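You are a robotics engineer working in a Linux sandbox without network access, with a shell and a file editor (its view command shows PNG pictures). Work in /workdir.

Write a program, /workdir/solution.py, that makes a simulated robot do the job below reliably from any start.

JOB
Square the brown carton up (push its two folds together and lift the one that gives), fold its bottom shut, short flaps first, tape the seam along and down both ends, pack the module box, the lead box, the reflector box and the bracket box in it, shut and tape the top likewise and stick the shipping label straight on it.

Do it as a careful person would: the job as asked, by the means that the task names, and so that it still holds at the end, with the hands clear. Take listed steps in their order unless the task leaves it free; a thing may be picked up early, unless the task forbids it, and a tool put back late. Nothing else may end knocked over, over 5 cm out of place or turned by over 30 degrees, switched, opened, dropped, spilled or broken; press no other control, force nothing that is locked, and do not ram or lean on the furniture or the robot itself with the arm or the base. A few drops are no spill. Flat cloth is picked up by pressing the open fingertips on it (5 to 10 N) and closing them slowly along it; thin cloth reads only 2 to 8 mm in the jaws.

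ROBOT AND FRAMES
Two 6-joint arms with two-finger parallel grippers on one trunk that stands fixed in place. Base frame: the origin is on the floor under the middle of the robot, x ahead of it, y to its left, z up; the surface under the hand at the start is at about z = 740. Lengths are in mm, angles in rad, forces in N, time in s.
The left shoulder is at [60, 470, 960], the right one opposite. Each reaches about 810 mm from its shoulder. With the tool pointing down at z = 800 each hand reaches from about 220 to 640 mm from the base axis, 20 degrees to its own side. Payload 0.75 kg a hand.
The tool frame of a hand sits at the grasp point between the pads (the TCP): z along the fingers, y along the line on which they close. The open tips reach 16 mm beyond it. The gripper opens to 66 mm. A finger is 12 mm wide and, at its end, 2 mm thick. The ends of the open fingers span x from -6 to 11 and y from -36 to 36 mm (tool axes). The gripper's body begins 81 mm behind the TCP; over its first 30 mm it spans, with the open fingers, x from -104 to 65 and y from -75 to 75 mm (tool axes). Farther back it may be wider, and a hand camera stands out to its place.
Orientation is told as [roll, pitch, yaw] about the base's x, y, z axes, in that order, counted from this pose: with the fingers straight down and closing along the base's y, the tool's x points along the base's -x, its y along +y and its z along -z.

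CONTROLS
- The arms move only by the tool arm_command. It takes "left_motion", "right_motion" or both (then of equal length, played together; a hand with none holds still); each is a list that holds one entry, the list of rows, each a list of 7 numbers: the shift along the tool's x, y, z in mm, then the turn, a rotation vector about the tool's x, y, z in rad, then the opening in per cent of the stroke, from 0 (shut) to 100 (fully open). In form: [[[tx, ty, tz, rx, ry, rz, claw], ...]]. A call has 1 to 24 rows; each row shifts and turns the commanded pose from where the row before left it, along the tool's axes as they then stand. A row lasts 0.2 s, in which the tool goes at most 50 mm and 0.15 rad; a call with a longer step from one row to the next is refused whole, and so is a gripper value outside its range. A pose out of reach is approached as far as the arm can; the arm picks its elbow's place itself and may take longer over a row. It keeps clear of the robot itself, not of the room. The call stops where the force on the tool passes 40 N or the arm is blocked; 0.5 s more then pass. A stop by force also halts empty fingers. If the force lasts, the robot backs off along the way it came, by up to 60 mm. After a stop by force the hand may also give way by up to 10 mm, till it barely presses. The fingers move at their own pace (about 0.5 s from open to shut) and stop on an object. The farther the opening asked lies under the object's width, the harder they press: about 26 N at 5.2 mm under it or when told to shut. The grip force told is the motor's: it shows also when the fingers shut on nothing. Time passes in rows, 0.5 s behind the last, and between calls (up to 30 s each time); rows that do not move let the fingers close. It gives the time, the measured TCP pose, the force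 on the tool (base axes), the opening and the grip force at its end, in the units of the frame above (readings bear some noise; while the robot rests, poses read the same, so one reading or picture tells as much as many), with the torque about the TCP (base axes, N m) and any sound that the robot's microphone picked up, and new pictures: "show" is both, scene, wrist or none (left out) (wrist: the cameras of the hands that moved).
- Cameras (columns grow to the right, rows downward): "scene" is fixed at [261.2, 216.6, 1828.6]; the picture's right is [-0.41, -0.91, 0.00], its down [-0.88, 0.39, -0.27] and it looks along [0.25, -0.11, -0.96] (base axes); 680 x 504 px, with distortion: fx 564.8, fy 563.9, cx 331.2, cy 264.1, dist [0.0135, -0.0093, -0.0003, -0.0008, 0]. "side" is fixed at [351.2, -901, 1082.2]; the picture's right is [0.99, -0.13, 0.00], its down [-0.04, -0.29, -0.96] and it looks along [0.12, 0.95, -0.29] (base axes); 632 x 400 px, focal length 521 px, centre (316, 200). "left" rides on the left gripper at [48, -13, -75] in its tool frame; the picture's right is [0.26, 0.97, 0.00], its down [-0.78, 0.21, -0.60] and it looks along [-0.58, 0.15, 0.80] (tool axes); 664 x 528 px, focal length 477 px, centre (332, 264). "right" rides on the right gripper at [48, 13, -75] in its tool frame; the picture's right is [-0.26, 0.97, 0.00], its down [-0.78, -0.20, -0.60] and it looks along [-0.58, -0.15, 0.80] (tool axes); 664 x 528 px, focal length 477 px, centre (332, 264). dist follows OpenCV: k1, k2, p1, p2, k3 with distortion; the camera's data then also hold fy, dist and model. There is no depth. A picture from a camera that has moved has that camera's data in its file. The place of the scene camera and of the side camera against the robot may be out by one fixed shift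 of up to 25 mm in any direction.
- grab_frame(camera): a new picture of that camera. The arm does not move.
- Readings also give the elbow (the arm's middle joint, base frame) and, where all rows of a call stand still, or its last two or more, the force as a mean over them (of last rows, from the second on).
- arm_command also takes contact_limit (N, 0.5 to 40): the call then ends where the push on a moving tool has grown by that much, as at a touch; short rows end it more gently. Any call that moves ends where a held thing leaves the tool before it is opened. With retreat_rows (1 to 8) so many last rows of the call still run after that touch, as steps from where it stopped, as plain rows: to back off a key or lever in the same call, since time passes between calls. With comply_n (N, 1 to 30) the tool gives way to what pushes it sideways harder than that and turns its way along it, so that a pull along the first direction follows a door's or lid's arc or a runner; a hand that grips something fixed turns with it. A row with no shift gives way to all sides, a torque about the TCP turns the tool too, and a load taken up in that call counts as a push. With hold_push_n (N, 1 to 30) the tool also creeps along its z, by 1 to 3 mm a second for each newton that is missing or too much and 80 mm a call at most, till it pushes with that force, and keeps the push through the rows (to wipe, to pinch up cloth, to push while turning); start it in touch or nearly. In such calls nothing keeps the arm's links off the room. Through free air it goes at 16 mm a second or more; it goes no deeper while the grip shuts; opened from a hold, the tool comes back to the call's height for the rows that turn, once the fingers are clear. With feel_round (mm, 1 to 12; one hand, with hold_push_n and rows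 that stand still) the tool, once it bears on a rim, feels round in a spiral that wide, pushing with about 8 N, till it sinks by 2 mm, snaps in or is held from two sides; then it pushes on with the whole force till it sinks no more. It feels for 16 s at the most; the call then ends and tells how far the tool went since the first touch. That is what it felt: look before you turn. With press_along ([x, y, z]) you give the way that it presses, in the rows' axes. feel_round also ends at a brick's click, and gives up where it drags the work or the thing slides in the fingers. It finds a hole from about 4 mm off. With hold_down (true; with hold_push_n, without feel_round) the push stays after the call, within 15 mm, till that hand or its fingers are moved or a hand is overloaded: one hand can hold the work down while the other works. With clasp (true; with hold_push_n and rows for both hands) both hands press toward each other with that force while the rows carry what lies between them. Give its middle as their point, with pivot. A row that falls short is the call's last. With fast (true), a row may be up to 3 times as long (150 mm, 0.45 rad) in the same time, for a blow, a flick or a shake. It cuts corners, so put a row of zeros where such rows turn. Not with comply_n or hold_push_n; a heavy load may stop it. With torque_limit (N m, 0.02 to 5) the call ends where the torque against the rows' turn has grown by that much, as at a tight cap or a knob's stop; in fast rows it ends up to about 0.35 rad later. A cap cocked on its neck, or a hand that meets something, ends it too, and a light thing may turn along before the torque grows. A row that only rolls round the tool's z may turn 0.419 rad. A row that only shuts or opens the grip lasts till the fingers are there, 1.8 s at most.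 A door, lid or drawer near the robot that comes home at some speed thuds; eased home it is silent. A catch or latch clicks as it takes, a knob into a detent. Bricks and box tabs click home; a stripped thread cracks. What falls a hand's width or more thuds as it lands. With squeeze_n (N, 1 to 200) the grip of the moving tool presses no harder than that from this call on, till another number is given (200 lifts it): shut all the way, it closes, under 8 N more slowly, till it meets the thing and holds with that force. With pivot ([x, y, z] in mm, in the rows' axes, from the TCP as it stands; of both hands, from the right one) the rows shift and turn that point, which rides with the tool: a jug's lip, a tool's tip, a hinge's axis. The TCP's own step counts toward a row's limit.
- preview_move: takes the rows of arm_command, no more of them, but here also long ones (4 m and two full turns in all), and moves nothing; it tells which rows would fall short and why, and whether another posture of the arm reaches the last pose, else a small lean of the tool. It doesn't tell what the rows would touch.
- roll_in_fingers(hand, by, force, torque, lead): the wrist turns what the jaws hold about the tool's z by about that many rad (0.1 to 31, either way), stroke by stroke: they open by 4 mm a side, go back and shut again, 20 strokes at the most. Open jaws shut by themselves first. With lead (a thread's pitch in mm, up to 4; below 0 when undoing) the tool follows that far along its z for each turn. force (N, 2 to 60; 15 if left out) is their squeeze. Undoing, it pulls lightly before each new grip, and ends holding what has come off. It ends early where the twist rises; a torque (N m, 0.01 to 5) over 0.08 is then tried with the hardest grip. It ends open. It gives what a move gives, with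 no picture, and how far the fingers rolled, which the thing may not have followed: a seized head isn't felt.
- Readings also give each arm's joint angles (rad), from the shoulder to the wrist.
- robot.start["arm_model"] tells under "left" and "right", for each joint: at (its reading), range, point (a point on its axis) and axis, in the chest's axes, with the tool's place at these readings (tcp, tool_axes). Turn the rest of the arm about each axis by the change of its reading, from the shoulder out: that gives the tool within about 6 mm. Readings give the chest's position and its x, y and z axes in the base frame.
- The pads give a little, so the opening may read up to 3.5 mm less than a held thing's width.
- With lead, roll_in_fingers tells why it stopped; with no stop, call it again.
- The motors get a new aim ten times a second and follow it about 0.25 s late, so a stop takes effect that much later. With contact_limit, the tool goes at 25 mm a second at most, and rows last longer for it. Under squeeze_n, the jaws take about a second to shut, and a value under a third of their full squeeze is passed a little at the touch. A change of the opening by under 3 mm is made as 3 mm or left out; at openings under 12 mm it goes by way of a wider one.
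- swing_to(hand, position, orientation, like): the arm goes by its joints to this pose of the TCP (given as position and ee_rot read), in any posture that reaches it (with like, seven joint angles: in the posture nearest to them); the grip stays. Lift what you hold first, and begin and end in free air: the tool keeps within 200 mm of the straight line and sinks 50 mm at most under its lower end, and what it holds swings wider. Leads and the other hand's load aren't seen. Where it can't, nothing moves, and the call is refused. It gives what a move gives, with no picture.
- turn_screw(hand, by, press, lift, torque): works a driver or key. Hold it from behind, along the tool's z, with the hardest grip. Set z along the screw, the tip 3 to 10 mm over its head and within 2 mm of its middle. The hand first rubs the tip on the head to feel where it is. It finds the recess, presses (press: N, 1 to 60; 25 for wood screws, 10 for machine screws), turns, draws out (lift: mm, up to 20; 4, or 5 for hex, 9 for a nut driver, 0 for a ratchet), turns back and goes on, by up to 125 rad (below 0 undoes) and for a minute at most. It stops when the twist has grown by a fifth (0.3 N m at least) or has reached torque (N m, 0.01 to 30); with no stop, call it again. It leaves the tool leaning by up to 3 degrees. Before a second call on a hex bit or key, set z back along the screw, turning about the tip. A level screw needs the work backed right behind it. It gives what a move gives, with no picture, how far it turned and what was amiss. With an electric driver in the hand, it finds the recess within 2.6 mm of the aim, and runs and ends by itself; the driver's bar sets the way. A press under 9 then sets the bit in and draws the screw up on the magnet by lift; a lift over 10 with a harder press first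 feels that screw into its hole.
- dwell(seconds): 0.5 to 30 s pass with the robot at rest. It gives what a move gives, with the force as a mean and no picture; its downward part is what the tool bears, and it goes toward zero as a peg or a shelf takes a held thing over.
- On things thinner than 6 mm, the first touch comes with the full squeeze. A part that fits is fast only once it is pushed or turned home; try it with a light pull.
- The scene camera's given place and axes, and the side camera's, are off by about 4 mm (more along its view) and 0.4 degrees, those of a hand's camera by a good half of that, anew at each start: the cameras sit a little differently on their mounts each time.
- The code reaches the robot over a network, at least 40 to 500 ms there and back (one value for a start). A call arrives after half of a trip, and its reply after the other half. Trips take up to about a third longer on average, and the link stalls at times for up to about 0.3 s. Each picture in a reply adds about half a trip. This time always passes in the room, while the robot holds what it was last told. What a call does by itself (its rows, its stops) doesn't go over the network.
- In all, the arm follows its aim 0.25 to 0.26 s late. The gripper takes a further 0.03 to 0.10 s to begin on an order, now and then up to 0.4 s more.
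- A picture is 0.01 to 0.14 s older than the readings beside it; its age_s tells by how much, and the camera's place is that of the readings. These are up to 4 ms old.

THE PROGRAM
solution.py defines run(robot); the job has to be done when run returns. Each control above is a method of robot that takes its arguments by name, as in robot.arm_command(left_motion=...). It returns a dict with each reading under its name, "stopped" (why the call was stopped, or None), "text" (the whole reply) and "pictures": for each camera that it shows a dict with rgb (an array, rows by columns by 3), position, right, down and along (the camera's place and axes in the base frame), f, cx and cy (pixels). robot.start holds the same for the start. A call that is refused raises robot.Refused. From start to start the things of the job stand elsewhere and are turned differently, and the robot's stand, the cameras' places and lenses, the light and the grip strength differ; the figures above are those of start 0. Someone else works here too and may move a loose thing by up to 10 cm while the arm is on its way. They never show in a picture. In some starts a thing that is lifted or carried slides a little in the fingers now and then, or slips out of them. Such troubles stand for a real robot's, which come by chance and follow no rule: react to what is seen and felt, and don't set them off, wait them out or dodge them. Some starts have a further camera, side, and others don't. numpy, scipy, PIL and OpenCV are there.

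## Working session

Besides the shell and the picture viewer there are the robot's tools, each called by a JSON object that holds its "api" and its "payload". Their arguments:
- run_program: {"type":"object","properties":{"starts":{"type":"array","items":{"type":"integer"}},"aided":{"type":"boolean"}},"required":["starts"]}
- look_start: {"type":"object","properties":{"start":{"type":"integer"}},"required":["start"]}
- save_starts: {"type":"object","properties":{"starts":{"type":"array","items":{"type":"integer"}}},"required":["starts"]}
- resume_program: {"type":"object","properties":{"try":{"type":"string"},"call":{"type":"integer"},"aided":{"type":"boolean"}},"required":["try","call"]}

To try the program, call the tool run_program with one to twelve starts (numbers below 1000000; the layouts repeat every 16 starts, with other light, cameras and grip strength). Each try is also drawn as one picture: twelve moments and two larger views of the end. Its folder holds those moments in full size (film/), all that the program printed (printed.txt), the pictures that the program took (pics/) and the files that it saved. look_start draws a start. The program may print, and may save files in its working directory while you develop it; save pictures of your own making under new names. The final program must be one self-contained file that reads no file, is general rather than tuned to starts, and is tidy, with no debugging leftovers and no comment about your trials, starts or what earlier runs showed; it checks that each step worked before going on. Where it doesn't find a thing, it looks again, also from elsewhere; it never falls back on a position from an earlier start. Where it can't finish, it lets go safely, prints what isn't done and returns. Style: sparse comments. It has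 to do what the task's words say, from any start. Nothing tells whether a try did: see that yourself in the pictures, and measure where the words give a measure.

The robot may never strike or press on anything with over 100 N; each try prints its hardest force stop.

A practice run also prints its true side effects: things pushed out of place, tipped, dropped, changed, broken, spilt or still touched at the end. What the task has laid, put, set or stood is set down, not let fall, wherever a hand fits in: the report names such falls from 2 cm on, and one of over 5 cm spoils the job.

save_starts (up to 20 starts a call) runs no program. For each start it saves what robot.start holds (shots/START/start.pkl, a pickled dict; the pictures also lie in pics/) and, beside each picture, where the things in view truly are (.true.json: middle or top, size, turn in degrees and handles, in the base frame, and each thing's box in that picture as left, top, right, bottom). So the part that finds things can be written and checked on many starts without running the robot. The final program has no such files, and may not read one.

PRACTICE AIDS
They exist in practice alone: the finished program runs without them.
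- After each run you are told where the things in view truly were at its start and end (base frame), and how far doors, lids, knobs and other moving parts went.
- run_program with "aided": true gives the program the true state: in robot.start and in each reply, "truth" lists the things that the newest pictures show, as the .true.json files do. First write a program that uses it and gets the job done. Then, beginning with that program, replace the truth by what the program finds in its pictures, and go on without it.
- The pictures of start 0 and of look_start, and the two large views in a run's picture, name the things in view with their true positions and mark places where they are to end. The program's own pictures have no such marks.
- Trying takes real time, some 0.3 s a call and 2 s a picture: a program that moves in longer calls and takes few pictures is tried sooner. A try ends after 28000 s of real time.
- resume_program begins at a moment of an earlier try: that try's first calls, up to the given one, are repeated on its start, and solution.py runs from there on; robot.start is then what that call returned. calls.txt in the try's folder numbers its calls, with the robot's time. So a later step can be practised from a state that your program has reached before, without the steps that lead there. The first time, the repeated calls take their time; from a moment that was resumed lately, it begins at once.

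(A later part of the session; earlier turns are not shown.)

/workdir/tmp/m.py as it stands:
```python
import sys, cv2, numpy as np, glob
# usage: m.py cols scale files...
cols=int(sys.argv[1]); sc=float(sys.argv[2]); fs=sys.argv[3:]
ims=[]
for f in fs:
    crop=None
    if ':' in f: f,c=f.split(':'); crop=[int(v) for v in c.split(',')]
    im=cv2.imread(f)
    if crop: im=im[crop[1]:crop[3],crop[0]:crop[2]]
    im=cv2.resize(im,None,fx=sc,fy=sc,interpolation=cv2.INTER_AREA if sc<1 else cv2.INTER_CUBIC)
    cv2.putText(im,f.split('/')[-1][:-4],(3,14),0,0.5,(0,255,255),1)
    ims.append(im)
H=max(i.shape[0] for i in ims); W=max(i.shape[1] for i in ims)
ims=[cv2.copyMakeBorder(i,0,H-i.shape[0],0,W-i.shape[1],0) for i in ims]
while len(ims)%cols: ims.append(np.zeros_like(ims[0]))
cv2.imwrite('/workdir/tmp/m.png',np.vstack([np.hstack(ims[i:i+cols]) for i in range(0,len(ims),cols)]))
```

```bash
cd /workdir && cat src/e_zhandle.py src/g_zgun.py src/k_run.py
```

```text
# ---------------------------------------------------------------- handling loose things

GUN_HOLD = pose((-39, -18, -3), stance(0, 0, 180))
GUN_OPENING = 46.0
GUN_POINTS = surface(gun_solids(pose()))


def on_edge(gun):
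    return abs(gun[2, 2]) < 0.5


def holds_for(size):
    """Tool poses in a box's frame, with the fingers on two sides near its top, and their costs."""
    found = []
    for turn in (0, 90, 180, 270):
        if size[1 - turn // 90 % 2] < STROKE - 5:
            for pitch in (0, 15, -15, 30, -30, 42, -42):
                R = rot_z(rad(turn)) @ rot_y(rad(pitch)) @ DOWN
                found.append((abs(pitch) / 50, tip_at((0, 0, size[2] / 2 - min(15 + abs(pitch) / 10, size[2] - 7)), R)))
    return found


def width_in(size, hold):
    return np.abs(hold[:3, 1]) @ size


def reaching(T):
    return [T @ pose((0, 0, -70)), T, shifted(T, 50 * EZ)]


def grasps_for(job, name, solids):
    """The ways in which a hand can take a box, with their costs."""
    found = []
    for arm in job.rig.arms:
        for cost, hold in holds_for(job.sizes[name]):
            try:
                cost, _, posture = rate(arm, [(cost, reaching(job.places[name] @ hold), None)], OPEN_HAND, solids + [TOP], 10)
                found.append((cost, (arm, hold, posture)))
            except Failed:
                continue
    return found


def way_down(T):
    return [T, T] + line(T, shifted(T, 50 * EZ), 8), STROKE


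def take_box(job, name, arm, hold, posture):
    rig, before, height = job.rig, job.places[name], job.sizes[name][2]
    job.go(arm, posture, STROKE)
    rig.settle(arm)
    if not job.sight(rig.look(arm), name, 0.35, 0.5):
        job.doubt(name, before)
    job.unlikely[name, height] += 0.08 * (job.sizes[name][2] != height)
    check(apart(before, job.places[name])[0] < 15 and job.sizes[name][2] == height, f"the {name} lies otherwise than it did")
    grasp = min((job.places[name] @ pose(R=rot_z(yaw)) @ hold for yaw in (0, np.pi)), key=lambda T: apart(T, arm.goal())[1])
    rig.move(arm, grasp @ pose((0, 0, -28)), step=12)
    rig.settle(arm, within=1.0)
    if job.still_there(rig.look(arm), name)[0] < 0.7:
        job.doubt(name, job.places[name])
    rig.move(arm, grasp, step=5, contact_limit=20)
    check(arm.miss() @ grasp[:3, 2] > -8, f"a finger has come down on the {name}")
    if abs(rig.grip(arm, 0) - width_in(job.sizes[name], hold) + 1) > 4:
        rig.grip(arm, STROKE)
        del job.places[name]
        job.unlikely[name, height] += 0.06
        raise Failed(f"the fingers have not met the {name}")
    job.take_up(arm, name, hold)
    job.way_back[arm] = way_down(grasp @ inv(hold))
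    rig.move(arm, shifted(grasp, 50 * EZ), step=8)
    job.check_grip(arm)


def pinch_gun(job, grasp, posture):
    rig, arm = job.rig, job.rig.right
    width = 34 if on_edge(job.places["tape gun"]) else 22
    opening = width + GUN_OPENING - 22
    job.go(arm, posture, opening)
    job.glance()
    rig.move(arm, grasp @ pose((0, 0, -35)), step=15)
    rig.settle(arm)
    rig.move(arm, grasp, step=7)
    if abs(rig.grip(arm, 0) - width - 0.5) > 5.5:
        rig.grip(arm, opening)
        rig.move(arm, reaching(grasp)[0])
        raise Failed("the fingers have not met the gun's handle")
    return opening


def gun_head(T):
    """The gun without its handle and with its roll a little short, to be kept clear of by a hand."""
    return [Solid(T @ pose(ROLL), (94, 94, 50), 47), *gun_solids(T)[2:]]


def plan_slide(job, carton, target):
    """The right hand's way to slide the gun over the table to this place."""
    here, solids = job.places["tape gun"], job.solids("tape gun") + [carton.bulk()]
    check(here[2, :3] @ target[2, :3] > 0.9, "the gun lies another way up")
    check(room(line(here, target, 15), GUN_POINTS, solids) > min(8.0, room([here], GUN_POINTS, solids) - 2), "the gun's way is barred")
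    options = []
    for tilt, roll in product((0, 20, -20, 36, -36), (180, 0)):
        grip = GUN_HOLD[:3, 3] - 50 * EX * (tilt < 0 or on_edge(here))
        first, last = (pose(apply(T, grip), stance(np.degrees(heading(T)), tilt, roll)) for T in (here, target))
        way = reaching(first)[:2] + reaching(last)[1::-1]
        options.append((abs(tilt) / 10, way, way))
    return rate(job.rig.right, options, np.vstack([BODY, finger_points(GUN_OPENING)]), solids, 10,
                [gun_head(T) for T in (here, here, target, target)])


def slide_gun(job, target):
    rig, arm = job.rig, job.rig.right
    _, way, posture = plan_slide(job, job.carton, target)
    opening = pinch_gun(job, way[1], posture)
    job.places["tape gun"] = target
    try:
        rig.move(arm, way[2], step=6, turn=0.04)
    finally:
        rig.grip(arm, opening)
    rig.move(arm, way[3], step=12)


def gun_places(job):
    return [job.gun_home] + [planar(x, y, 0, TABLE + GUN_LEVEL) for x in (470, 500, 440) for y in range(-270, -481, -30)]


def plan_aside(job, name, focus):
    """A place for a loose thing away from the focus, and the work that takes it there."""
    here, points = job.places[name], surface(job.body(name, pose()))
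    solids = job.solids(name) + [job.carton.bulk()]
    if name == "tape gun":
        def plan(T):
            return plan_slide(job, job.carton, T)[0], (T, lambda: slide_gun(job, T))

        places = gun_places(job)
    else:
        arm, hold, posture = cheapest(lambda grasp: (0, grasp), grasps_for(job, name, solids))

        def carry(T):
            take_box(job, name, arm, hold, posture)
            job.way_back[arm] = way_down(T)
            job.put_back(arm)

        def plan(T):
            cost, _, there = rate(arm, [(0, reaching(T @ hold), None)], OPEN_HAND, solids + [TOP])
            return cost + 2 * (there[4] * posture[4] < 0), (T, lambda: carry(T))

        places = [planar(x, arm.side * y, heading(here) + rad(turn), here[2, 3]) for x in np.arange(max(300, job.edge + 40), 540, 30)
                  for y in range(280, 601, 40) for turn in (0, 45, -45, 90)]
    candidates = []
    for T in places:
        x, y, _ = apply(T, points).T
        spare = room([T], points, solids)
        if spare > 20 and x.min() > job.edge - 30 * (name == "tape gun") + 15 and job.span[0] + 20 < y.min() and y.max() < job.span[1] - 20:
            candidates.append((3 * max(0.0, 1 - room([T], points, focus) / 280) + 3 * max(0.0, 1 - spare / 70) ** 2
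                               + abs(T[0, 3] - 430) / 250 + apart(here, T)[1] / 4, T))
    return cheapest(plan, candidates)


def with_room(job, plan, easy=np.inf, about=None):
    """Gives plan(job), whose first item is its cost. Where that fails or is not easy, things near the carton,
    or near the thing that it is about, are first put aside."""
    def trial(names):
        places, works = dict(job.places), []
        try:
            for name in names:
                job.places[name], work = plan_aside(job, name, [middle])
                works.append(work)
            found = plan(job)
            return max(found[0] - easy, 0.0), (found, names, works)
        finally:
            job.places = places

    middle = job.body(about, job.places[about])[0] if about else job.carton.bulk()
    near = sorted((name for name in job.loose if name in job.places and name not in ("label", about)),
                  key=lambda name: distances(job.body(name, job.places[name]), middle.points(40)).min())
    near.sort(key=lambda name: name == "tape gun")
    found, names, works = cheapest(trial, [(0.7 * n, names) for n in range(4) for names in combinations(near, n)])
    for name, work in zip(names, works):
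        work()
    if names:
        job.survey(wanted=names)
    return plan(job) if names else found


# ---------------------------------------------------------------- a gun that has slipped from the fingers

HANDLE_END, GUN_HANG = vec(-133, -18, 0), 287.0


def survey_seam(job, **options):
    job.survey(*(job.carton.but(long=fold) for fold in (50.0, 90.0)), free=("long",), **options)


def astray(gun, place):
    distance, turn = apart(gun, place)
    return distance > 25 or turn > rad(14)


def plan_relay(job, target):
    """The right hand's way to lift the gun by the end of its handle till it hangs, and to lay it at this place,
    swinging it about its nose. Laid down the other way, it changes face."""
    here, solids = job.places["tape gun"], job.solids("tape gun") + [job.carton.bulk()]
    first, last = apply(here, HANDLE_END), apply(target, HANDLE_END)
    swings = np.linspace(rad(3), rad(55), 9)
    arc = [last + GUN_HANG * (target[:3, 0] * (np.sin(swings[-1]) - np.sin(a)) + np.cos(a) * EZ) - 20 * EZ for a in swings]
    over = [vec(*point[:2], TABLE + GUN_HANG + 25) for point in (first, arc[0])]
    begin, end = azimuth_of(here[2, 2] * here[:3, 0]), azimuth_of(target[:3, 0])
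    turn = wrap(end - begin, 360)
    hanging = [pose(over[0] + t * (over[1] - over[0]), rot_z(rad(begin + t * turn)) @ rot_y(np.pi / 2)) @ pose(-HANDLE_END)
               for t in np.linspace(0, 1, 12)]
    check(room(hanging + line(hanging[-1], target), GUN_POINTS, solids) > 15, "the gun's way is barred")
    options = []
    for tilt, roll in product((0, -15, 15), (0, 180)):
        low, high = stance(begin, tilt, roll), stance(end, tilt + 45, roll)
        way = [pose(first, low), pose(over[0], low), pose(over[1], stance(end, tilt, roll)), pose(over[1], high)]
        way += [pose(point, high) for point in arc] + [pose(last, stance(end, 15, roll))]
        options.append((abs(tilt) / 30 + abs(turn) / 180, reaching(way[0])[:1] + way + reaching(way[-1])[:1], way))
    return rate(job.rig.right, options, np.vstack([BODY, finger_points(GUN_OPENING)]), solids + [TOP], 10)


def relay_gun(job):
    """Lays a gun that has slipped from the fingers in its place or near it, with its hub up."""
    def plan(T):
        cost, way, posture = plan_relay(job, T)
        return cost, (T, way, posture)

    rig, arm = job.rig, job.rig.right
    target, way, posture = cheapest(plan, [(apart(T, job.gun_home)[0] / 100, T) for T in gun_places(job)])
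    pinch_gun(job, way[0], posture)
    del job.places["tape gun"]
    try:
        rig.move(arm, *way[1:5], step=10)
        for _ in range(5):
            if arm.force[2] < 15:
                rig.move(arm, shifted(arm.goal(), -5 * EZ))
        sunk = arm.goal()[:3, 3] - way[4][:3, 3]
        rig.move(arm, *(shifted(T, sunk) for T in way[5:-1]), way[-1], step=8)
    finally:
        rig.grip(arm, GUN_OPENING)
    job.places["tape gun"] = target
    rig.move(arm, reaching(way[-1])[0], step=12)


def toppled(gun, face=1):
    """Where a gun that stands on edge comes to lie when it is pushed over with its hub (1) or its back (-1) up."""
    roll = apply(gun, ROLL) - face * (GUN_LEVEL + 53) * gun[:3, 2]
    return planar(*roll[:2], heading(gun) - face * rad(21), TABLE + GUN_LEVEL) @ pose(R=rot_x(np.pi * (face < 0))) @ pose(-ROLL)


def remoteness(gun):
    return max(np.linalg.norm(apply(gun, end)[:2] - (400, -380)) for end in (HANDLE_END, ROLL))


def shove_gun(job):
    """Sets the fingertips behind the roll to lay a gun over that stands on edge, or to draw one nearer that lies."""
    arm, here = job.rig.right, job.places["tape gun"]
    solids, middle = job.solids("tape gun") + [job.carton.bulk()], apply(here, ROLL)
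    if on_edge(here):
        shoves = [(-face * here[:3, 2], GUN_LEVEL, 33, 65, toppled(here, face)) for face in (1, -1)]
    else:
        ways = [lean(azimuth, 90) for azimuth in range(0, 360, 20)]
        shoves = [(way, 53, 12, 110, shifted(here, 100 * way)) for way in ways
                  if remoteness(shifted(here, 100 * way)) < remoteness(here) - 40]
    options, least = [], min(5.0, room([here], GUN_POINTS, solids) - 2)
    for way, behind, high, far, there in shoves:
        if room([there], GUN_POINTS, solids) > least and apply(there, ROLL)[0] > job.edge + 50:
            spot = middle - behind * way + high * EZ
            for turn, tilt, roll in product(range(-135, 181, 45), (25, 45), (0, 180)):
                R = stance(azimuth_of(middle - arm.shoulder) + turn / 2, tilt, roll)
                poses = [tip_at(spot + ahead * way + up * EZ, R) for ahead, up in ((-35, 60), (-35, 0), (far, 0), (far - 25, 60))]
                options.append((remoteness(there) / 50 + (there[2, 2] < 0) + abs(turn) / 120 + tilt / 60, poses, (poses, there)))
    (poses, there), posture = choose(arm, options, SHUT_HAND, solids + [TOP], 14, [gun_solids(here)] * 2)
    job.go(arm, posture, 0)
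    job.glance()
    job.places["tape gun"] = there
    job.rig.move(arm, *poses[1:], step=6)


def slide_to_best(job, candidates):
    slide_gun(job, cheapest(lambda T: (plan_slide(job, job.carton, T)[0], T), candidates, 80))


def slide_home(job):
    slide_to_best(job, [(apart(T, job.gun_home)[0] / 100, T) for T in gun_places(job)])


def draw_gun(job):
    """Slides the gun, the way up that it is, to where it is easier to reach and has more room."""
    def cost(T):
        lying = [T, toppled(T)] if on_edge(T) else [T]
        nearest = min(apply(there, end)[0] for there in lying for end in (HANDLE_END, ROLL))
        spare = room(lying, GUN_POINTS, job.solids("tape gun") + [job.carton.bulk()])
        return max(map(remoteness, lying)) / 40 + 4 * max(0.0, 1 - spare / 30) ** 2 + 100 * (nearest < job.edge + 20)

    here = job.places["tape gun"]
    costs = [(cost(T), T) for T in (nudged(here, vec(dx, dy, 0, 0, 0, rad(turn))) for dx in range(-240, 81, 40)
                                    for dy in range(-200, 121, 40) for turn in (0, 35, -35, 70, -70))]
    slide_to_best(job, [(it, T) for it, T in costs if it < cost(here) - 0.5])


def recover_gun(job):
    """Finds the gun and, if it has slipped from the fingers, gets it back to its place or near it."""
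    for _ in range(8):
        survey_seam(job, wanted=["tape gun"])
        here = job.places["tape gun"]
        job.gun_dropped = job.gun_dropped and all(astray(here, T) for T in gun_places(job))
        if not job.gun_dropped:
            return
        for move in (shove_gun, draw_gun) if on_edge(here) else (slide_home, relay_gun, draw_gun, shove_gun):
            try:
                move(job)
                break
            except Failed:
                back_off(job)
    raise Failed("the tape gun cannot be got back")


def return_gun(job):
    """Slides the gun back to where it belongs if it has been moved from there."""
    recover_gun(job)
    if astray(job.places["tape gun"], job.gun_home):
        arrange(job, lambda carton: plan_slide(job, carton, job.gun_home)[0], (-40, -20, -60, 0), 60)
        slide_gun(job, job.gun_home)
        job.survey(wanted=["tape gun"])
        check(not astray(job.places["tape gun"], job.gun_home), "the tape gun is not back in its place")


# ---------------------------------------------------------------- the whole job

def back_off(job):
    """Takes each hand away from what it may be touching."""
    rig = job.rig
    for arm in rig.arms:
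        if arm in job.held and job.held[arm][0] != "label" and arm.width < 12:
            job.lose(arm)
        arm.load = arm.load[:1] * (arm in job.held)
        here, solids = arm.place(), job.solids() + [job.carton.bulk()] if job.board is not None else []
        if room([here], np.vstack([OPEN_HAND, arm.carried]), solids + [TOP]) < 25:
            for back, up in ((45, 45), (45, 10), (20, 40), (15, 0)):
                try:
                    rig.move(arm, here @ pose((0, 0, -back / 3)), shifted(here @ pose((0, 0, -back)), up * EZ), step=8)
                    break
                except (Failed, rig.robot.Refused):
                    continue


def attempt(job, step, *arguments, tries=4):
    for left in range(tries, 0, -1):
        try:
            for arm in [arm for arm, (name, _) in job.held.items() if name != "label"]:
                job.put_back(arm)
            return step(job, *arguments)
        except Exception as trouble:
            print(f"{step.__name__.replace('_', ' ')}: {trouble}")
            back_off(job)
            if left == 1:
                raise


def stand_back(job):
    """Leaves both hands empty and clear."""
    for arm in job.rig.arms:
        try:
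            if arm in job.held:
                job.put_back(arm)
            if job.board is not None:
                job.park(arm)
        except Exception as trouble:
            print(f"standing back: {trouble}")


STEPS = [("finding the things", [(calibrate,), (take_stock,)]),
         ("squaring the carton", [(open_flat,), (stand_up,), (make_square,)]),
         ("shutting the bottom", [(fold_short_flaps,), (fold_long_flaps,)]),
         ("taping the bottom", [(tape_seam,)]),
         ("packing", [(turn_over,), (spread_flaps,), (pack, "module box"), (shove_module,),
                      (pack, "lead box"), (pack, "reflector box"), (pack, "bracket box")]),
         ("shutting the top", [(fold_short_flaps,), (fold_long_flaps,)]),
         ("taping the top", [(tape_seam,)]),
         ("labelling", [(stick_label,)]),
         ("putting the tape gun back", [(return_gun,)])]


def run(robot):
    job = Job(Rig(robot))
    for n, (_, steps) in enumerate(STEPS):
        try:
            for step in steps:
                attempt(job, *step)
        except Exception:
            print("Not done:", ", ".join(name for name, _ in STEPS[n:]))
            break
    stand_back(job)
```

```bash
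cd /workdir && ls runs/128_start147/film; python3 tmp/m.py 3 0.8 runs/128_start147/pics/110_scene.png runs/128_start147/pics/143_right.png runs/128_start147/pics/161_scene.png runs/128_start147/pics/167_left.png runs/128_start147/pics/177_right.png runs/128_start147/pics/183_scene.png
```

```text
00_0s.png
01_17s.png
02_39s.png
03_60s.png
04_87s.png
05_96s.png
06_116s.png
07_147s.png
08_181s.png
09_228s.png
10_267s.png
11_295s.png
```

View /workdir/tmp/m.png

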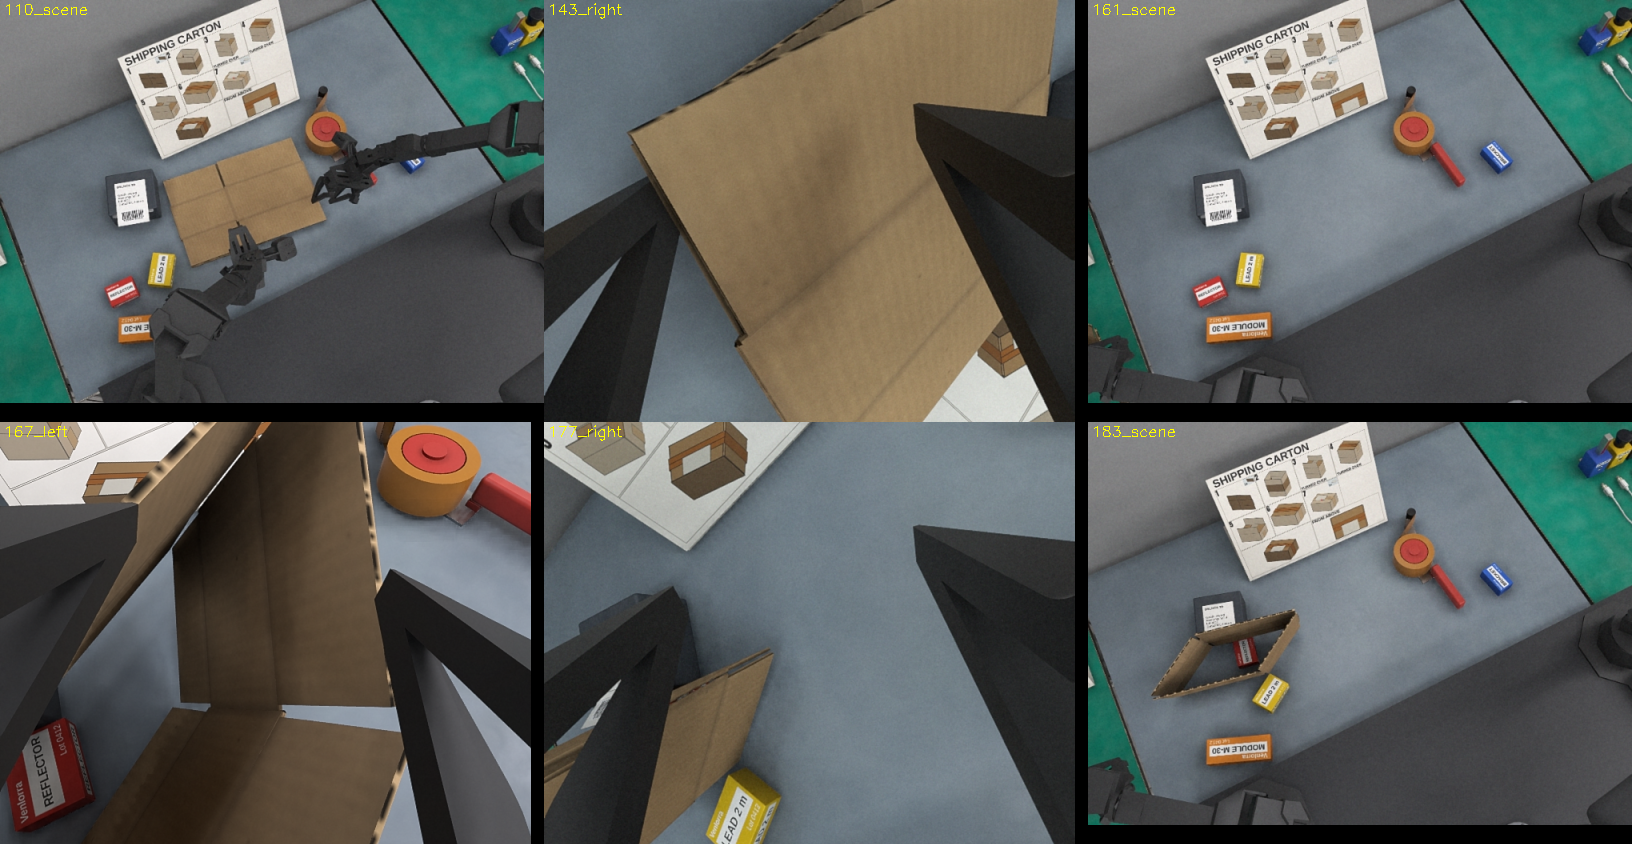

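```bash
cd /workdir && grep -h -o "#[0-9]* [a-z_]*: [a-z]* hand out of reach.*" runs/1[12]*/log.txt | cut -c1-260 | sed 's/^#[0-9]* //' | sort | uniq -c | sort -rn | head -30; echo; grep -c "out of reach" runs/12[0-8]*/log.txt | grep -v ":0"; cat src/dev.py | sed -n 1,60p
```

```text
      3 arm_command: left hand out of reach, approached as far as the arm can: row 6 (row 6: the arm would meet the robot's body; short by 9.0 mm and 0.0 rad)
      2 arm_command: left hand out of reach, approached as far as the arm can: row 5 (row 5: the arm would meet the robot's body; short by 5.0 mm and 0.0 rad)
      1 arm_command: right hand out of reach, approached as far as the arm can: row 6 (row 6: joint 4 at its end (1 is at the shoulder); short by 8.0 mm and 0.087 rad)
      1 arm_command: right hand out of reach, approached as far as the arm can: row 5 (row 5: joint 4 at its end (1 is at the shoulder); short by 7.0 mm and 0.07 rad)
      1 arm_command: right hand out of reach, approached as far as the arm can: row 2 (row 2: joint 4 at its end (1 is at the shoulder); short by 8.0 mm and 0.087 rad)
      1 arm_command: right hand out of reach, approached as far as the arm can: row 2 (row 2: joint 4 at its end (1 is at the shoulder); short by 10.0 mm and 0.087 rad)
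      1 arm_command: left hand out of reach, approached as far as the arm can: row 7 (row 7: the arm would meet the robot's body; short by 4.0 mm and 0.0 rad)
      1 arm_command: left hand out of reach, approached as far as the arm can: row 6 (row 6: the arm would meet the robot's body; short by 6.0 mm and 0.0 rad)
      1 arm_command: left hand out of reach, approached as far as the arm can: row 6 (row 6: the arm would meet the robot's body; short by 11.0 mm and 0.0 rad)
      1 arm_command: left hand out of reach, approached as far as the arm can: row 5 (row 5: the arm would meet the robot's body; short by 7.0 mm and 0.0 rad)
      1 arm_command: left hand out of reach, approached as far as the arm can: row 5 (row 5: the arm would meet the robot's body; short by 3.0 mm and 0.0 rad)
      1 arm_command: left hand out of reach, approached as far as the arm can: row 4 (row 4: the arm can't take that pose from this posture; short by 9.0 mm and 0.052 rad)

runs/120_start99/log.txt:1
runs/123_start99/log.txt:1
runs/126_start111/log.txt:1
runs/126_start115/log.txt:1
runs/128_start147/log.txt:1


# ---- development harness
import os, pickle, time, json, traceback
np.set_printoptions(precision=1, suppress=True, linewidth=200)
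class Counted:
    def __init__(self, robot):
        self._r = robot; self.n = 0; self.start = robot.start; self.Refused = robot.Refused; self.last = robot.start; self.truth = {}
    def __getattr__(self, name):
        f = getattr(self._r, name)
        def g(**k):
            try: r = f(**k)
            except self.Refused as e:
                print(f'   #{self.n} {name} REFUSED', str(e)[:140]); raise
            self.n += 1
            if 'time' in r: self.last = r
            extra = [l for l in r.get('text', '').split('\n') if l and not l.startswith(('time', 'left_', 'right_', 'chest', 'picture')) and 'joints allow' not in l and 'stops so far' not in l]
            if r.get('stopped'): extra.append('STOPPED ' + str(r['stopped']))
            if extra and name != 'grab_frame': print(f'   #{self.n} {name}:', ' | '.join(extra)[:200])
            if r.get('pictures'):
                self.truth = {t['name'].replace('brown carton ', ''): t for t in r.get('truth', [])}
            return r
        return g
class _P(pickle.Pickler):
    def persistent_id(self, o):
        if isinstance(o, type) and globals().get(o.__name__) is o and o.__module__ == Counted.__module__: return 'cls:' + o.__name__
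        if isinstance(o, Counted): return 'robot'
def checkpoint(job, name):
    robot = job.rig.robot
    _P(open(f'ck_{name}.pkl', 'wb')).dump((robot.n, job))
    print(f'== ck_{name}: call {robot.n} t {robot.last["time"]:.0f} cpu {time.process_time():.0f}')
def restore(robot, path):
    class U(pickle.Unpickler):
        def persistent_load(self, k): return robot if k == 'robot' else globals()[k[4:]]
    n, job = U(open('/workdir/runs/' + path, 'rb')).load()
    if robot is not None: robot.n = n
    if isinstance(job, Job):
        for k, v in vars(Job(job.rig)).items(): vars(job).setdefault(k, v)
    return job
def keep(name, obj): _P(open(name + '.pkl', 'wb')).dump((0, obj))
def report(arm, tag=''):
    r = RIG.robot.last; P = arm.place(); G = arm.goal()
    print(f'{tag} [{RIG.robot.n}] {arm.name} at', P[:3, 3], 'err', P[:3, 3] - G[:3, 3], 'F', r[arm.name + '_contact_force'], 'w', arm.width)
def snap(*cams):
    tr = {}
    for c in cams or ('scene', 'side'):
        try: RIG.call('grab_frame', camera=c); tr.update(RIG.robot.truth)
        except RIG.robot.Refused: pass
    RIG.robot.truth = tr
def true_carton(T=None):
    T = T or RIG.robot.truth
    th = [t['now'] if 'back' not in k else 180 - t['now'] for k, t in T.items() if k.endswith('wall')]
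    a = rad(th[0]) if th else np.pi / 2
    c, s = np.cos(a), np.sin(a)
    walls = dict(front=vec(0, 75 * c, -75 * s - 1.7), back=vec(0, -75 * c, 75 * s + 1.7), left=vec(0, 110 + 1.7 * s, 1.7 * c), right=vec(0, -110 - 1.7 * s, -1.7 * c))
    P, Q = [], []
    for k, t in T.items():
        w = k.split()
        if k == 'brown carton': P.append(walls['front']); Q.append(t['centre'])
        elif w[-1] == 'wall': P.append(walls[w[0]]); Q.append(t['centre'])
```

```bash
cd /workdir && grep -v "^   lift\|^   follow" runs/128_start152/log.txt | cut -c1-300 | tail -42
```

```text
  glance [147] | true [ 463. -113.  796.] az 83 axis [ 99 -13   0] th 44 
  survey [166] [ 419. -112.] az -92 177 th 53 short 0 long 0 | true [ 418. -115.  866.] az 87 axis [   0    0 -100] th 54 
== ck_03_stand_up: call 166 t 242 cpu 14
  survey [175] [ 419. -112.] az -92 177 th 53 short 0 long 0 | true [ 418. -115.  866.] az 87 axis [   0    0 -100] th 54 
  glance [184] | true [ 418. -116.  866.] az 87 axis [   0    0 -100] th 54 
  survey [201] [399. -44.] az 68 177 th 89 short 0 long 0 | true [([327.0, -19.0, 866.0], -112.0, 90)]
== ck_04_make_square: call 201 t 301 cpu 25
  survey [202] [398. -44.] az 69 177 th 89 short 0 long 0 | true [([327.0, -19.0, 866.0], -112.0, 90)]
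  glance [211] | true [399. -48. 866.] az 68 axis [   0    0 -100] th 90 
== ck_05_fold_short_flaps: call 222 t 518 cpu 29
  survey [229] [399. -44.] az 69 177 th 90 short 88 long 0 | true [([330.0, -16.0, 866.0], -111.0, 90)]
  glance [234] | true [400. -46. 866.] az 69 axis [   0    0 -100] th 88 lb=85 rb=85
  survey [243] [392. -10.] az -38 177 th 90 short 88 long 0 | true [([344.0, -71.0, 866.0], -37.0, 90)]
  glance [249] | true [393. -12. 866.] az -37 axis [   0    0 -100] th 87 lb=84 rb=84
== ck_06_fold_long_flaps: call 258 t 706 cpu 38
  survey [265] [392. -10.] az -39 177 th 90 short 88 long 57 | true [([343.0, -72.0, 866.0], -39.0, 90)]
  glance [270] | true [392. -13. 866.] az -39 axis [   0    0 -100] th 89 fb=53 ft=2 rb=88
  glance [282] | true [392. -13. 866.] az -39 axis [   0    0 -100] th 89 bb=53 fb=53 lb=88 rb=88
   #290 arm_command: heard: rip
   #298 arm_command: heard: rip
   #299 arm_command: heard: rip
   #303 arm_command: heard: rip
   #304 arm_command: heard: rip, rip, rip
   #315 arm_command: heard: rip, rip, rip
   #319 arm_command: heard: rip
   #322 arm_command: heard: rip
   #326 arm_command: heard: rip
   #328 arm_command: heard: snap
   gun centre in nominal gun frame [ 2.6 -0.3  1.6] w 22.1 tilt 103
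   #335 swing_to: heard: thud | stopped (right hand): the held thing left the tool; the commanded pose is now the measured one | STOPPED stopped (right hand): the held thing left the tool; the commanded pose is now the
tape seam: stopped (right hand): the held thing left the tool; the commanded pose is now the measured one
    misses left [-0.8 -0.1  2.5] F [0.6, -1.1, 0.7] w 0.0 right [0. 0. 0.] F [-0.3, -0.1, -1.1] w 0.0
  survey [429] [393.  -9.] az -39 177 th 90 short 88 long 92 | true [([344.0, -71.0, 866.0], -38.0, 90)]
tape seam: the tape does not run along the seam and down both ends
    misses left [-0.7 -0.1 -0.9] F [0.3, -0.1, 2.5] w 66.0 right [ 2.1 -0.4  2.7] F [-8.0, -2.2, 4.3] w 65.5
tape seam: the tape gun is nowhere in sight
    misses left [ 0.1 -0.5 -0.1] F [0.0, -0.1, -5.7] w 66.0 right [-0.9  0.3  5.2] F [0.3, -1.0, 0.4] w 65.5
tape seam: the tape gun is nowhere in sight
    misses left [-0.2 -0.7 -0.5] F [0.7, -0.4, -5.4] w 66.0 right [-0.4  0.4  5.5] F [1.0, -0.6, -0.3] w 65.5
GAVE UP Failed('the tape gun is nowhere in sight') ['tape_seam:2745', 'apply_tape:2729', 'recover_gun:2376', 'survey_seam:2263', 'survey:3220', 'survey:1442', 'find:1422']
== ck_failed: call 618 t 1214 cpu 61
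end [620] | true [([312.0, -38.0, 866.0], -48.0, 90)]
```

```bash
cd /workdir && grep -v "^   lift\|^   follow" runs/128_start158/log.txt | cut -c1-330 | grep -v "glance" | sed -n '1,3p;14,200p' | cut -c1-300
```

```text
== ck_00_calibrate: call 55 t 75 cpu 5
  survey [57] [441. 115.] az 1 lying th 2 short 0 long 0 | true [([439.0, 115.0, 742.0], -90.0, 0)] tape gun [ 523.5 -259.7    1.1] label [635.5 351.6 -23.1] module box [378.7 403.4 -98.3] lead box [513.5 317.4 -25. ] reflector box [514.2 431.2 -18.9] bracket box [ 442.2 -406.    -0.5]
== ck_01_take_stock: call 57 t 75 cpu 6
== ck_05_fold_short_flaps: call 196 t 465 cpu 14
  survey [202] [401.  63.] az 68 177 th 90 short 88 long 0 | true [([328.0, 93.0, 866.0], -111.0, 90)]
  survey [222] [394. -12.] az -36 177 th 90 short 88 long 0 | true [([343.0, -74.0, 866.0], -36.0, 90)]
== ck_06_fold_long_flaps: call 242 t 665 cpu 22
  survey [249] [398. -10.] az -37 177 th 90 short 88 long 55 | true [([345.0, -70.0, 866.0], -37.0, 90)]
   #272 arm_command: heard: rip
   #278 arm_command: heard: rip
   #283 arm_command: heard: rip
   #284 arm_command: heard: rip, rip, rip
   #297 arm_command: heard: rip, rip, rip
   #302 arm_command: heard: rip
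   #306 arm_command: heard: rip
   #307 arm_command: heard: rip
   #311 arm_command: heard: snap
   gun centre in nominal gun frame [ 8.4 -3.4 -4.2] w 22.1 tilt 106
   #317 swing_to: heard: thud
  survey [328] [399. -11.] az -37 177 th 90 short 88 long 91 | true [([345.0, -70.0, 866.0], -37.0, 90)] tape gun [ 629.9 -263.8    0.9]
== ck_07_tape_seam: call 340 t 826 cpu 24
  survey [346] [399. -11.] az -37 177 th 90 short 88 long 90 | true [([345.0, -70.0, 866.0], -37.0, 90)]
  survey [362] [397.  40.] az -11 177 th 90 short 88 long 90 | true [([376.0, -34.0, 866.0], -11.0, 90)]
  survey [383] [401.  42.] az -10 177 th 90 short 88 long 90 | true [([387.0, -34.0, 792.0], 169.0, 90)]
== ck_08_turn_over: call 384 t 909 cpu 27
  survey [385] [400.  43.] az -10 103 th 90 short 0 long 1 | true [([387.0, -34.0, 792.0], 169.0, 90)]
  survey [405] [399.  42.] az -10 103 th 90 short 0 long -58 | true [([386.0, -34.0, 792.0], 169.0, 90)]
== ck_09_spread_flaps: call 405 t 953 cpu 28
  survey [406] [399.  42.] az -10 103 th 90 short 0 long -58 | true [([386.0, -34.0, 792.0], 169.0, 90)]
== ck_10_pack: call 435 t 994 cpu 29
  survey [436] [399.  42.] az -10 103 th 90 short 0 long -58 | true [([386.0, -34.0, 792.0], 169.0, 90)]
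== ck_11_shove_module: call 444 t 1011 cpu 30
  survey [448] [399.  43.] az -10 103 th 90 short 0 long -58 | true [([386.0, -34.0, 792.0], 169.0, 90)]
== ck_12_pack: call 474 t 1053 cpu 31
  survey [475] [399.  42.] az -10 103 th 90 short 0 long -58 | true [([386.0, -34.0, 792.0], 169.0, 90)]
== ck_13_pack: call 500 t 1090 cpu 33
  survey [501] [399.  42.] az -10 103 th 90 short 0 long -58 | true [([386.0, -34.0, 792.0], 169.0, 90)]
   #515 arm_command: stopped in row 6 (right hand): the held thing left the tool; the commanded pose is now the measured one | STOPPED stopped in row 6 (right hand): the held thing left the tool; the commanded pose is now
pack: stopped in row 6 (right hand): the held thing left the tool; the commanded pose is now the measured one
    misses left [-2.7 -2.5 -0.5] F [0.5, 0.5, 1.5] w 59.4 right [0. 0. 0.] F [-1.8, -0.4, -0.2] w 0.0
  survey [518] [399.  42.] az -10 103 th 90 short 0 long -58 | true [([386.0, -34.0, 792.0], 169.0, 90)] bracket box [ 443.  -405.2   -0.6]
== ck_14_pack: call 545 t 1150 cpu 37
  survey [555] [399.  43.] az -10 103 th 90 short 0 long -58 | true [397.  42. 792.] az -11 axis [  0   0 100] th 87 bb=90 bt=-58 ft=-60 rb=90
  survey [582] [394.  -3.] az -51 103 th 90 short 0 long -58 | true [392.  -3. 792.] az -52 axis [  0   0 100] th 87 bb=90 bt=-57 fb=90 ft=-58 rb=90
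== ck_15_fold_short_flaps: call 606 t 1430 cpu 46
  survey [613] [397.  -6.] az -50 103 th 90 short 88 long -58 | true [([336.0, -56.0, 792.0], 128.0, 90)]
  survey [630] [397.  -6.] az -50 103 th 90 short 88 long -58 | true [([336.0, -56.0, 792.0], 128.0, 90)]
  survey [649] [396.  -8.] az -39 103 th 90 short 88 long -58 | true [([346.0, -70.0, 792.0], 140.0, 90)]
== ck_16_fold_long_flaps: call 667 t 1690 cpu 99
  survey [674] [396.  -9.] az -40 103 th 90 short 88 long 48 | true [([346.0, -70.0, 792.0], 140.0, 90)]
   #700 arm_command: heard: rip
   #705 arm_command: heard: snap, rip
   #706 arm_command: heard: rip
   #711 arm_command: heard: rip
   #712 arm_command: heard: rip, rip, rip
   #718 swing_to: heard: rip
   #725 arm_command: heard: rip, rip, rip
   #731 arm_command: heard: rip
   #738 arm_command: heard: rip
   #740 arm_command: heard: snap
   gun centre in nominal gun frame [22.1 -2.7  0.5] w 21.8 tilt 105
  survey [758] [397.  -9.] az -40 103 th 90 short 88 long 77 | true [([346.0, -70.0, 792.0], 140.0, 90)] tape gun [ 491.6 -468.1    0.6]
== ck_17_tape_seam: call 770 t 1855 cpu 101
  survey [776] [397.  -9.] az -40 103 th 90 short 88 long 90 | true [([346.0, -70.0, 792.0], 140.0, 90)]
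   #789 swing_to REFUSED it found no way there; nothing moved
  survey [833] [396. -10.] az -40 103 th 90 short 88 long 90 | true [394. -10. 792.] az -40 axis [  0   0 100] th 87 bb=90 bt=90 fb=90 ft=90 lt=90 rt=90
== ck_18_stick_label: call 835 t 1971 cpu 104
  survey [844] [396. -10.] az -40 103 th 90 short 88 long 86 | true [394. -10. 792.] az -40 axis [  0   0 100] th 87 bb=90 bt=90 fb=90 ft=90 lt=90 rt=90
return gun: the gun's way is barred
    misses left [-0.7 -0.4  0.5] F [3.8, 4.3, 4.2] w 66.0 right [-3.3  2.2 -1. ] F [1.5, -1.7, 0.7] w 0.0
  survey [853] [396. -10.] az -40 103 th 90 short 88 long 86 | true [394. -10. 792.] az -40 axis [  0   0 100] th 87 bb=90 bt=90 fb=90 ft=90 lt=90 rt=90
return gun: the gun's way is barred
    misses left [-0.4 -0.4  0. ] F [3.4, 4.2, 4.2] w 66.0 right [-3.5  2.5 -0.6] F [0.8, -1.2, -0.1] w 0.0
  survey [862] [396. -10.] az -40 103 th 90 short 88 long 86 | true [394. -10. 792.] az -40 axis [  0   0 100] th 87 bb=90 bt=90 fb=90 ft=90 lt=90 rt=90
return gun: the gun's way is barred
    misses left [-0.5  0.2  0.3] F [3.2, 4.8, 3.7] w 66.0 right [-3.6  2.6 -0.3] F [-0.1, -0.6, 0.1] w 0.0
  survey [871] [396.  -9.] az -40 103 th 90 short 88 long 86 | true [394. -10. 792.] az -40 axis [  0   0 100] th 87 bb=90 bt=90 fb=90 ft=90 lt=90 rt=90
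return gun: the gun's way is barred
    misses left [-0.7 -0.2  0.6] F [3.1, 4.6, 4.5] w 66.0 right [-3.7  2.7 -0. ] F [0.2, -0.5, -0.3] w 0.0
GAVE UP Failed("the gun's way is barred") ['return_gun:2394', 'arrange:2210', 'with_room:1632', 'cheapest:531', 'cheapest:524', 'trial:1623', 'search:2202', 'cheapest:531', 'cheapest:524', 'plan:2189', '<lambda>:2394', 'plan_slide:1554', 'check:23']
== ck_failed: call 871 t 2027 cpu 116
end [873] | true [([346.0, -70.0, 792.0], 139.0, 90)]
```

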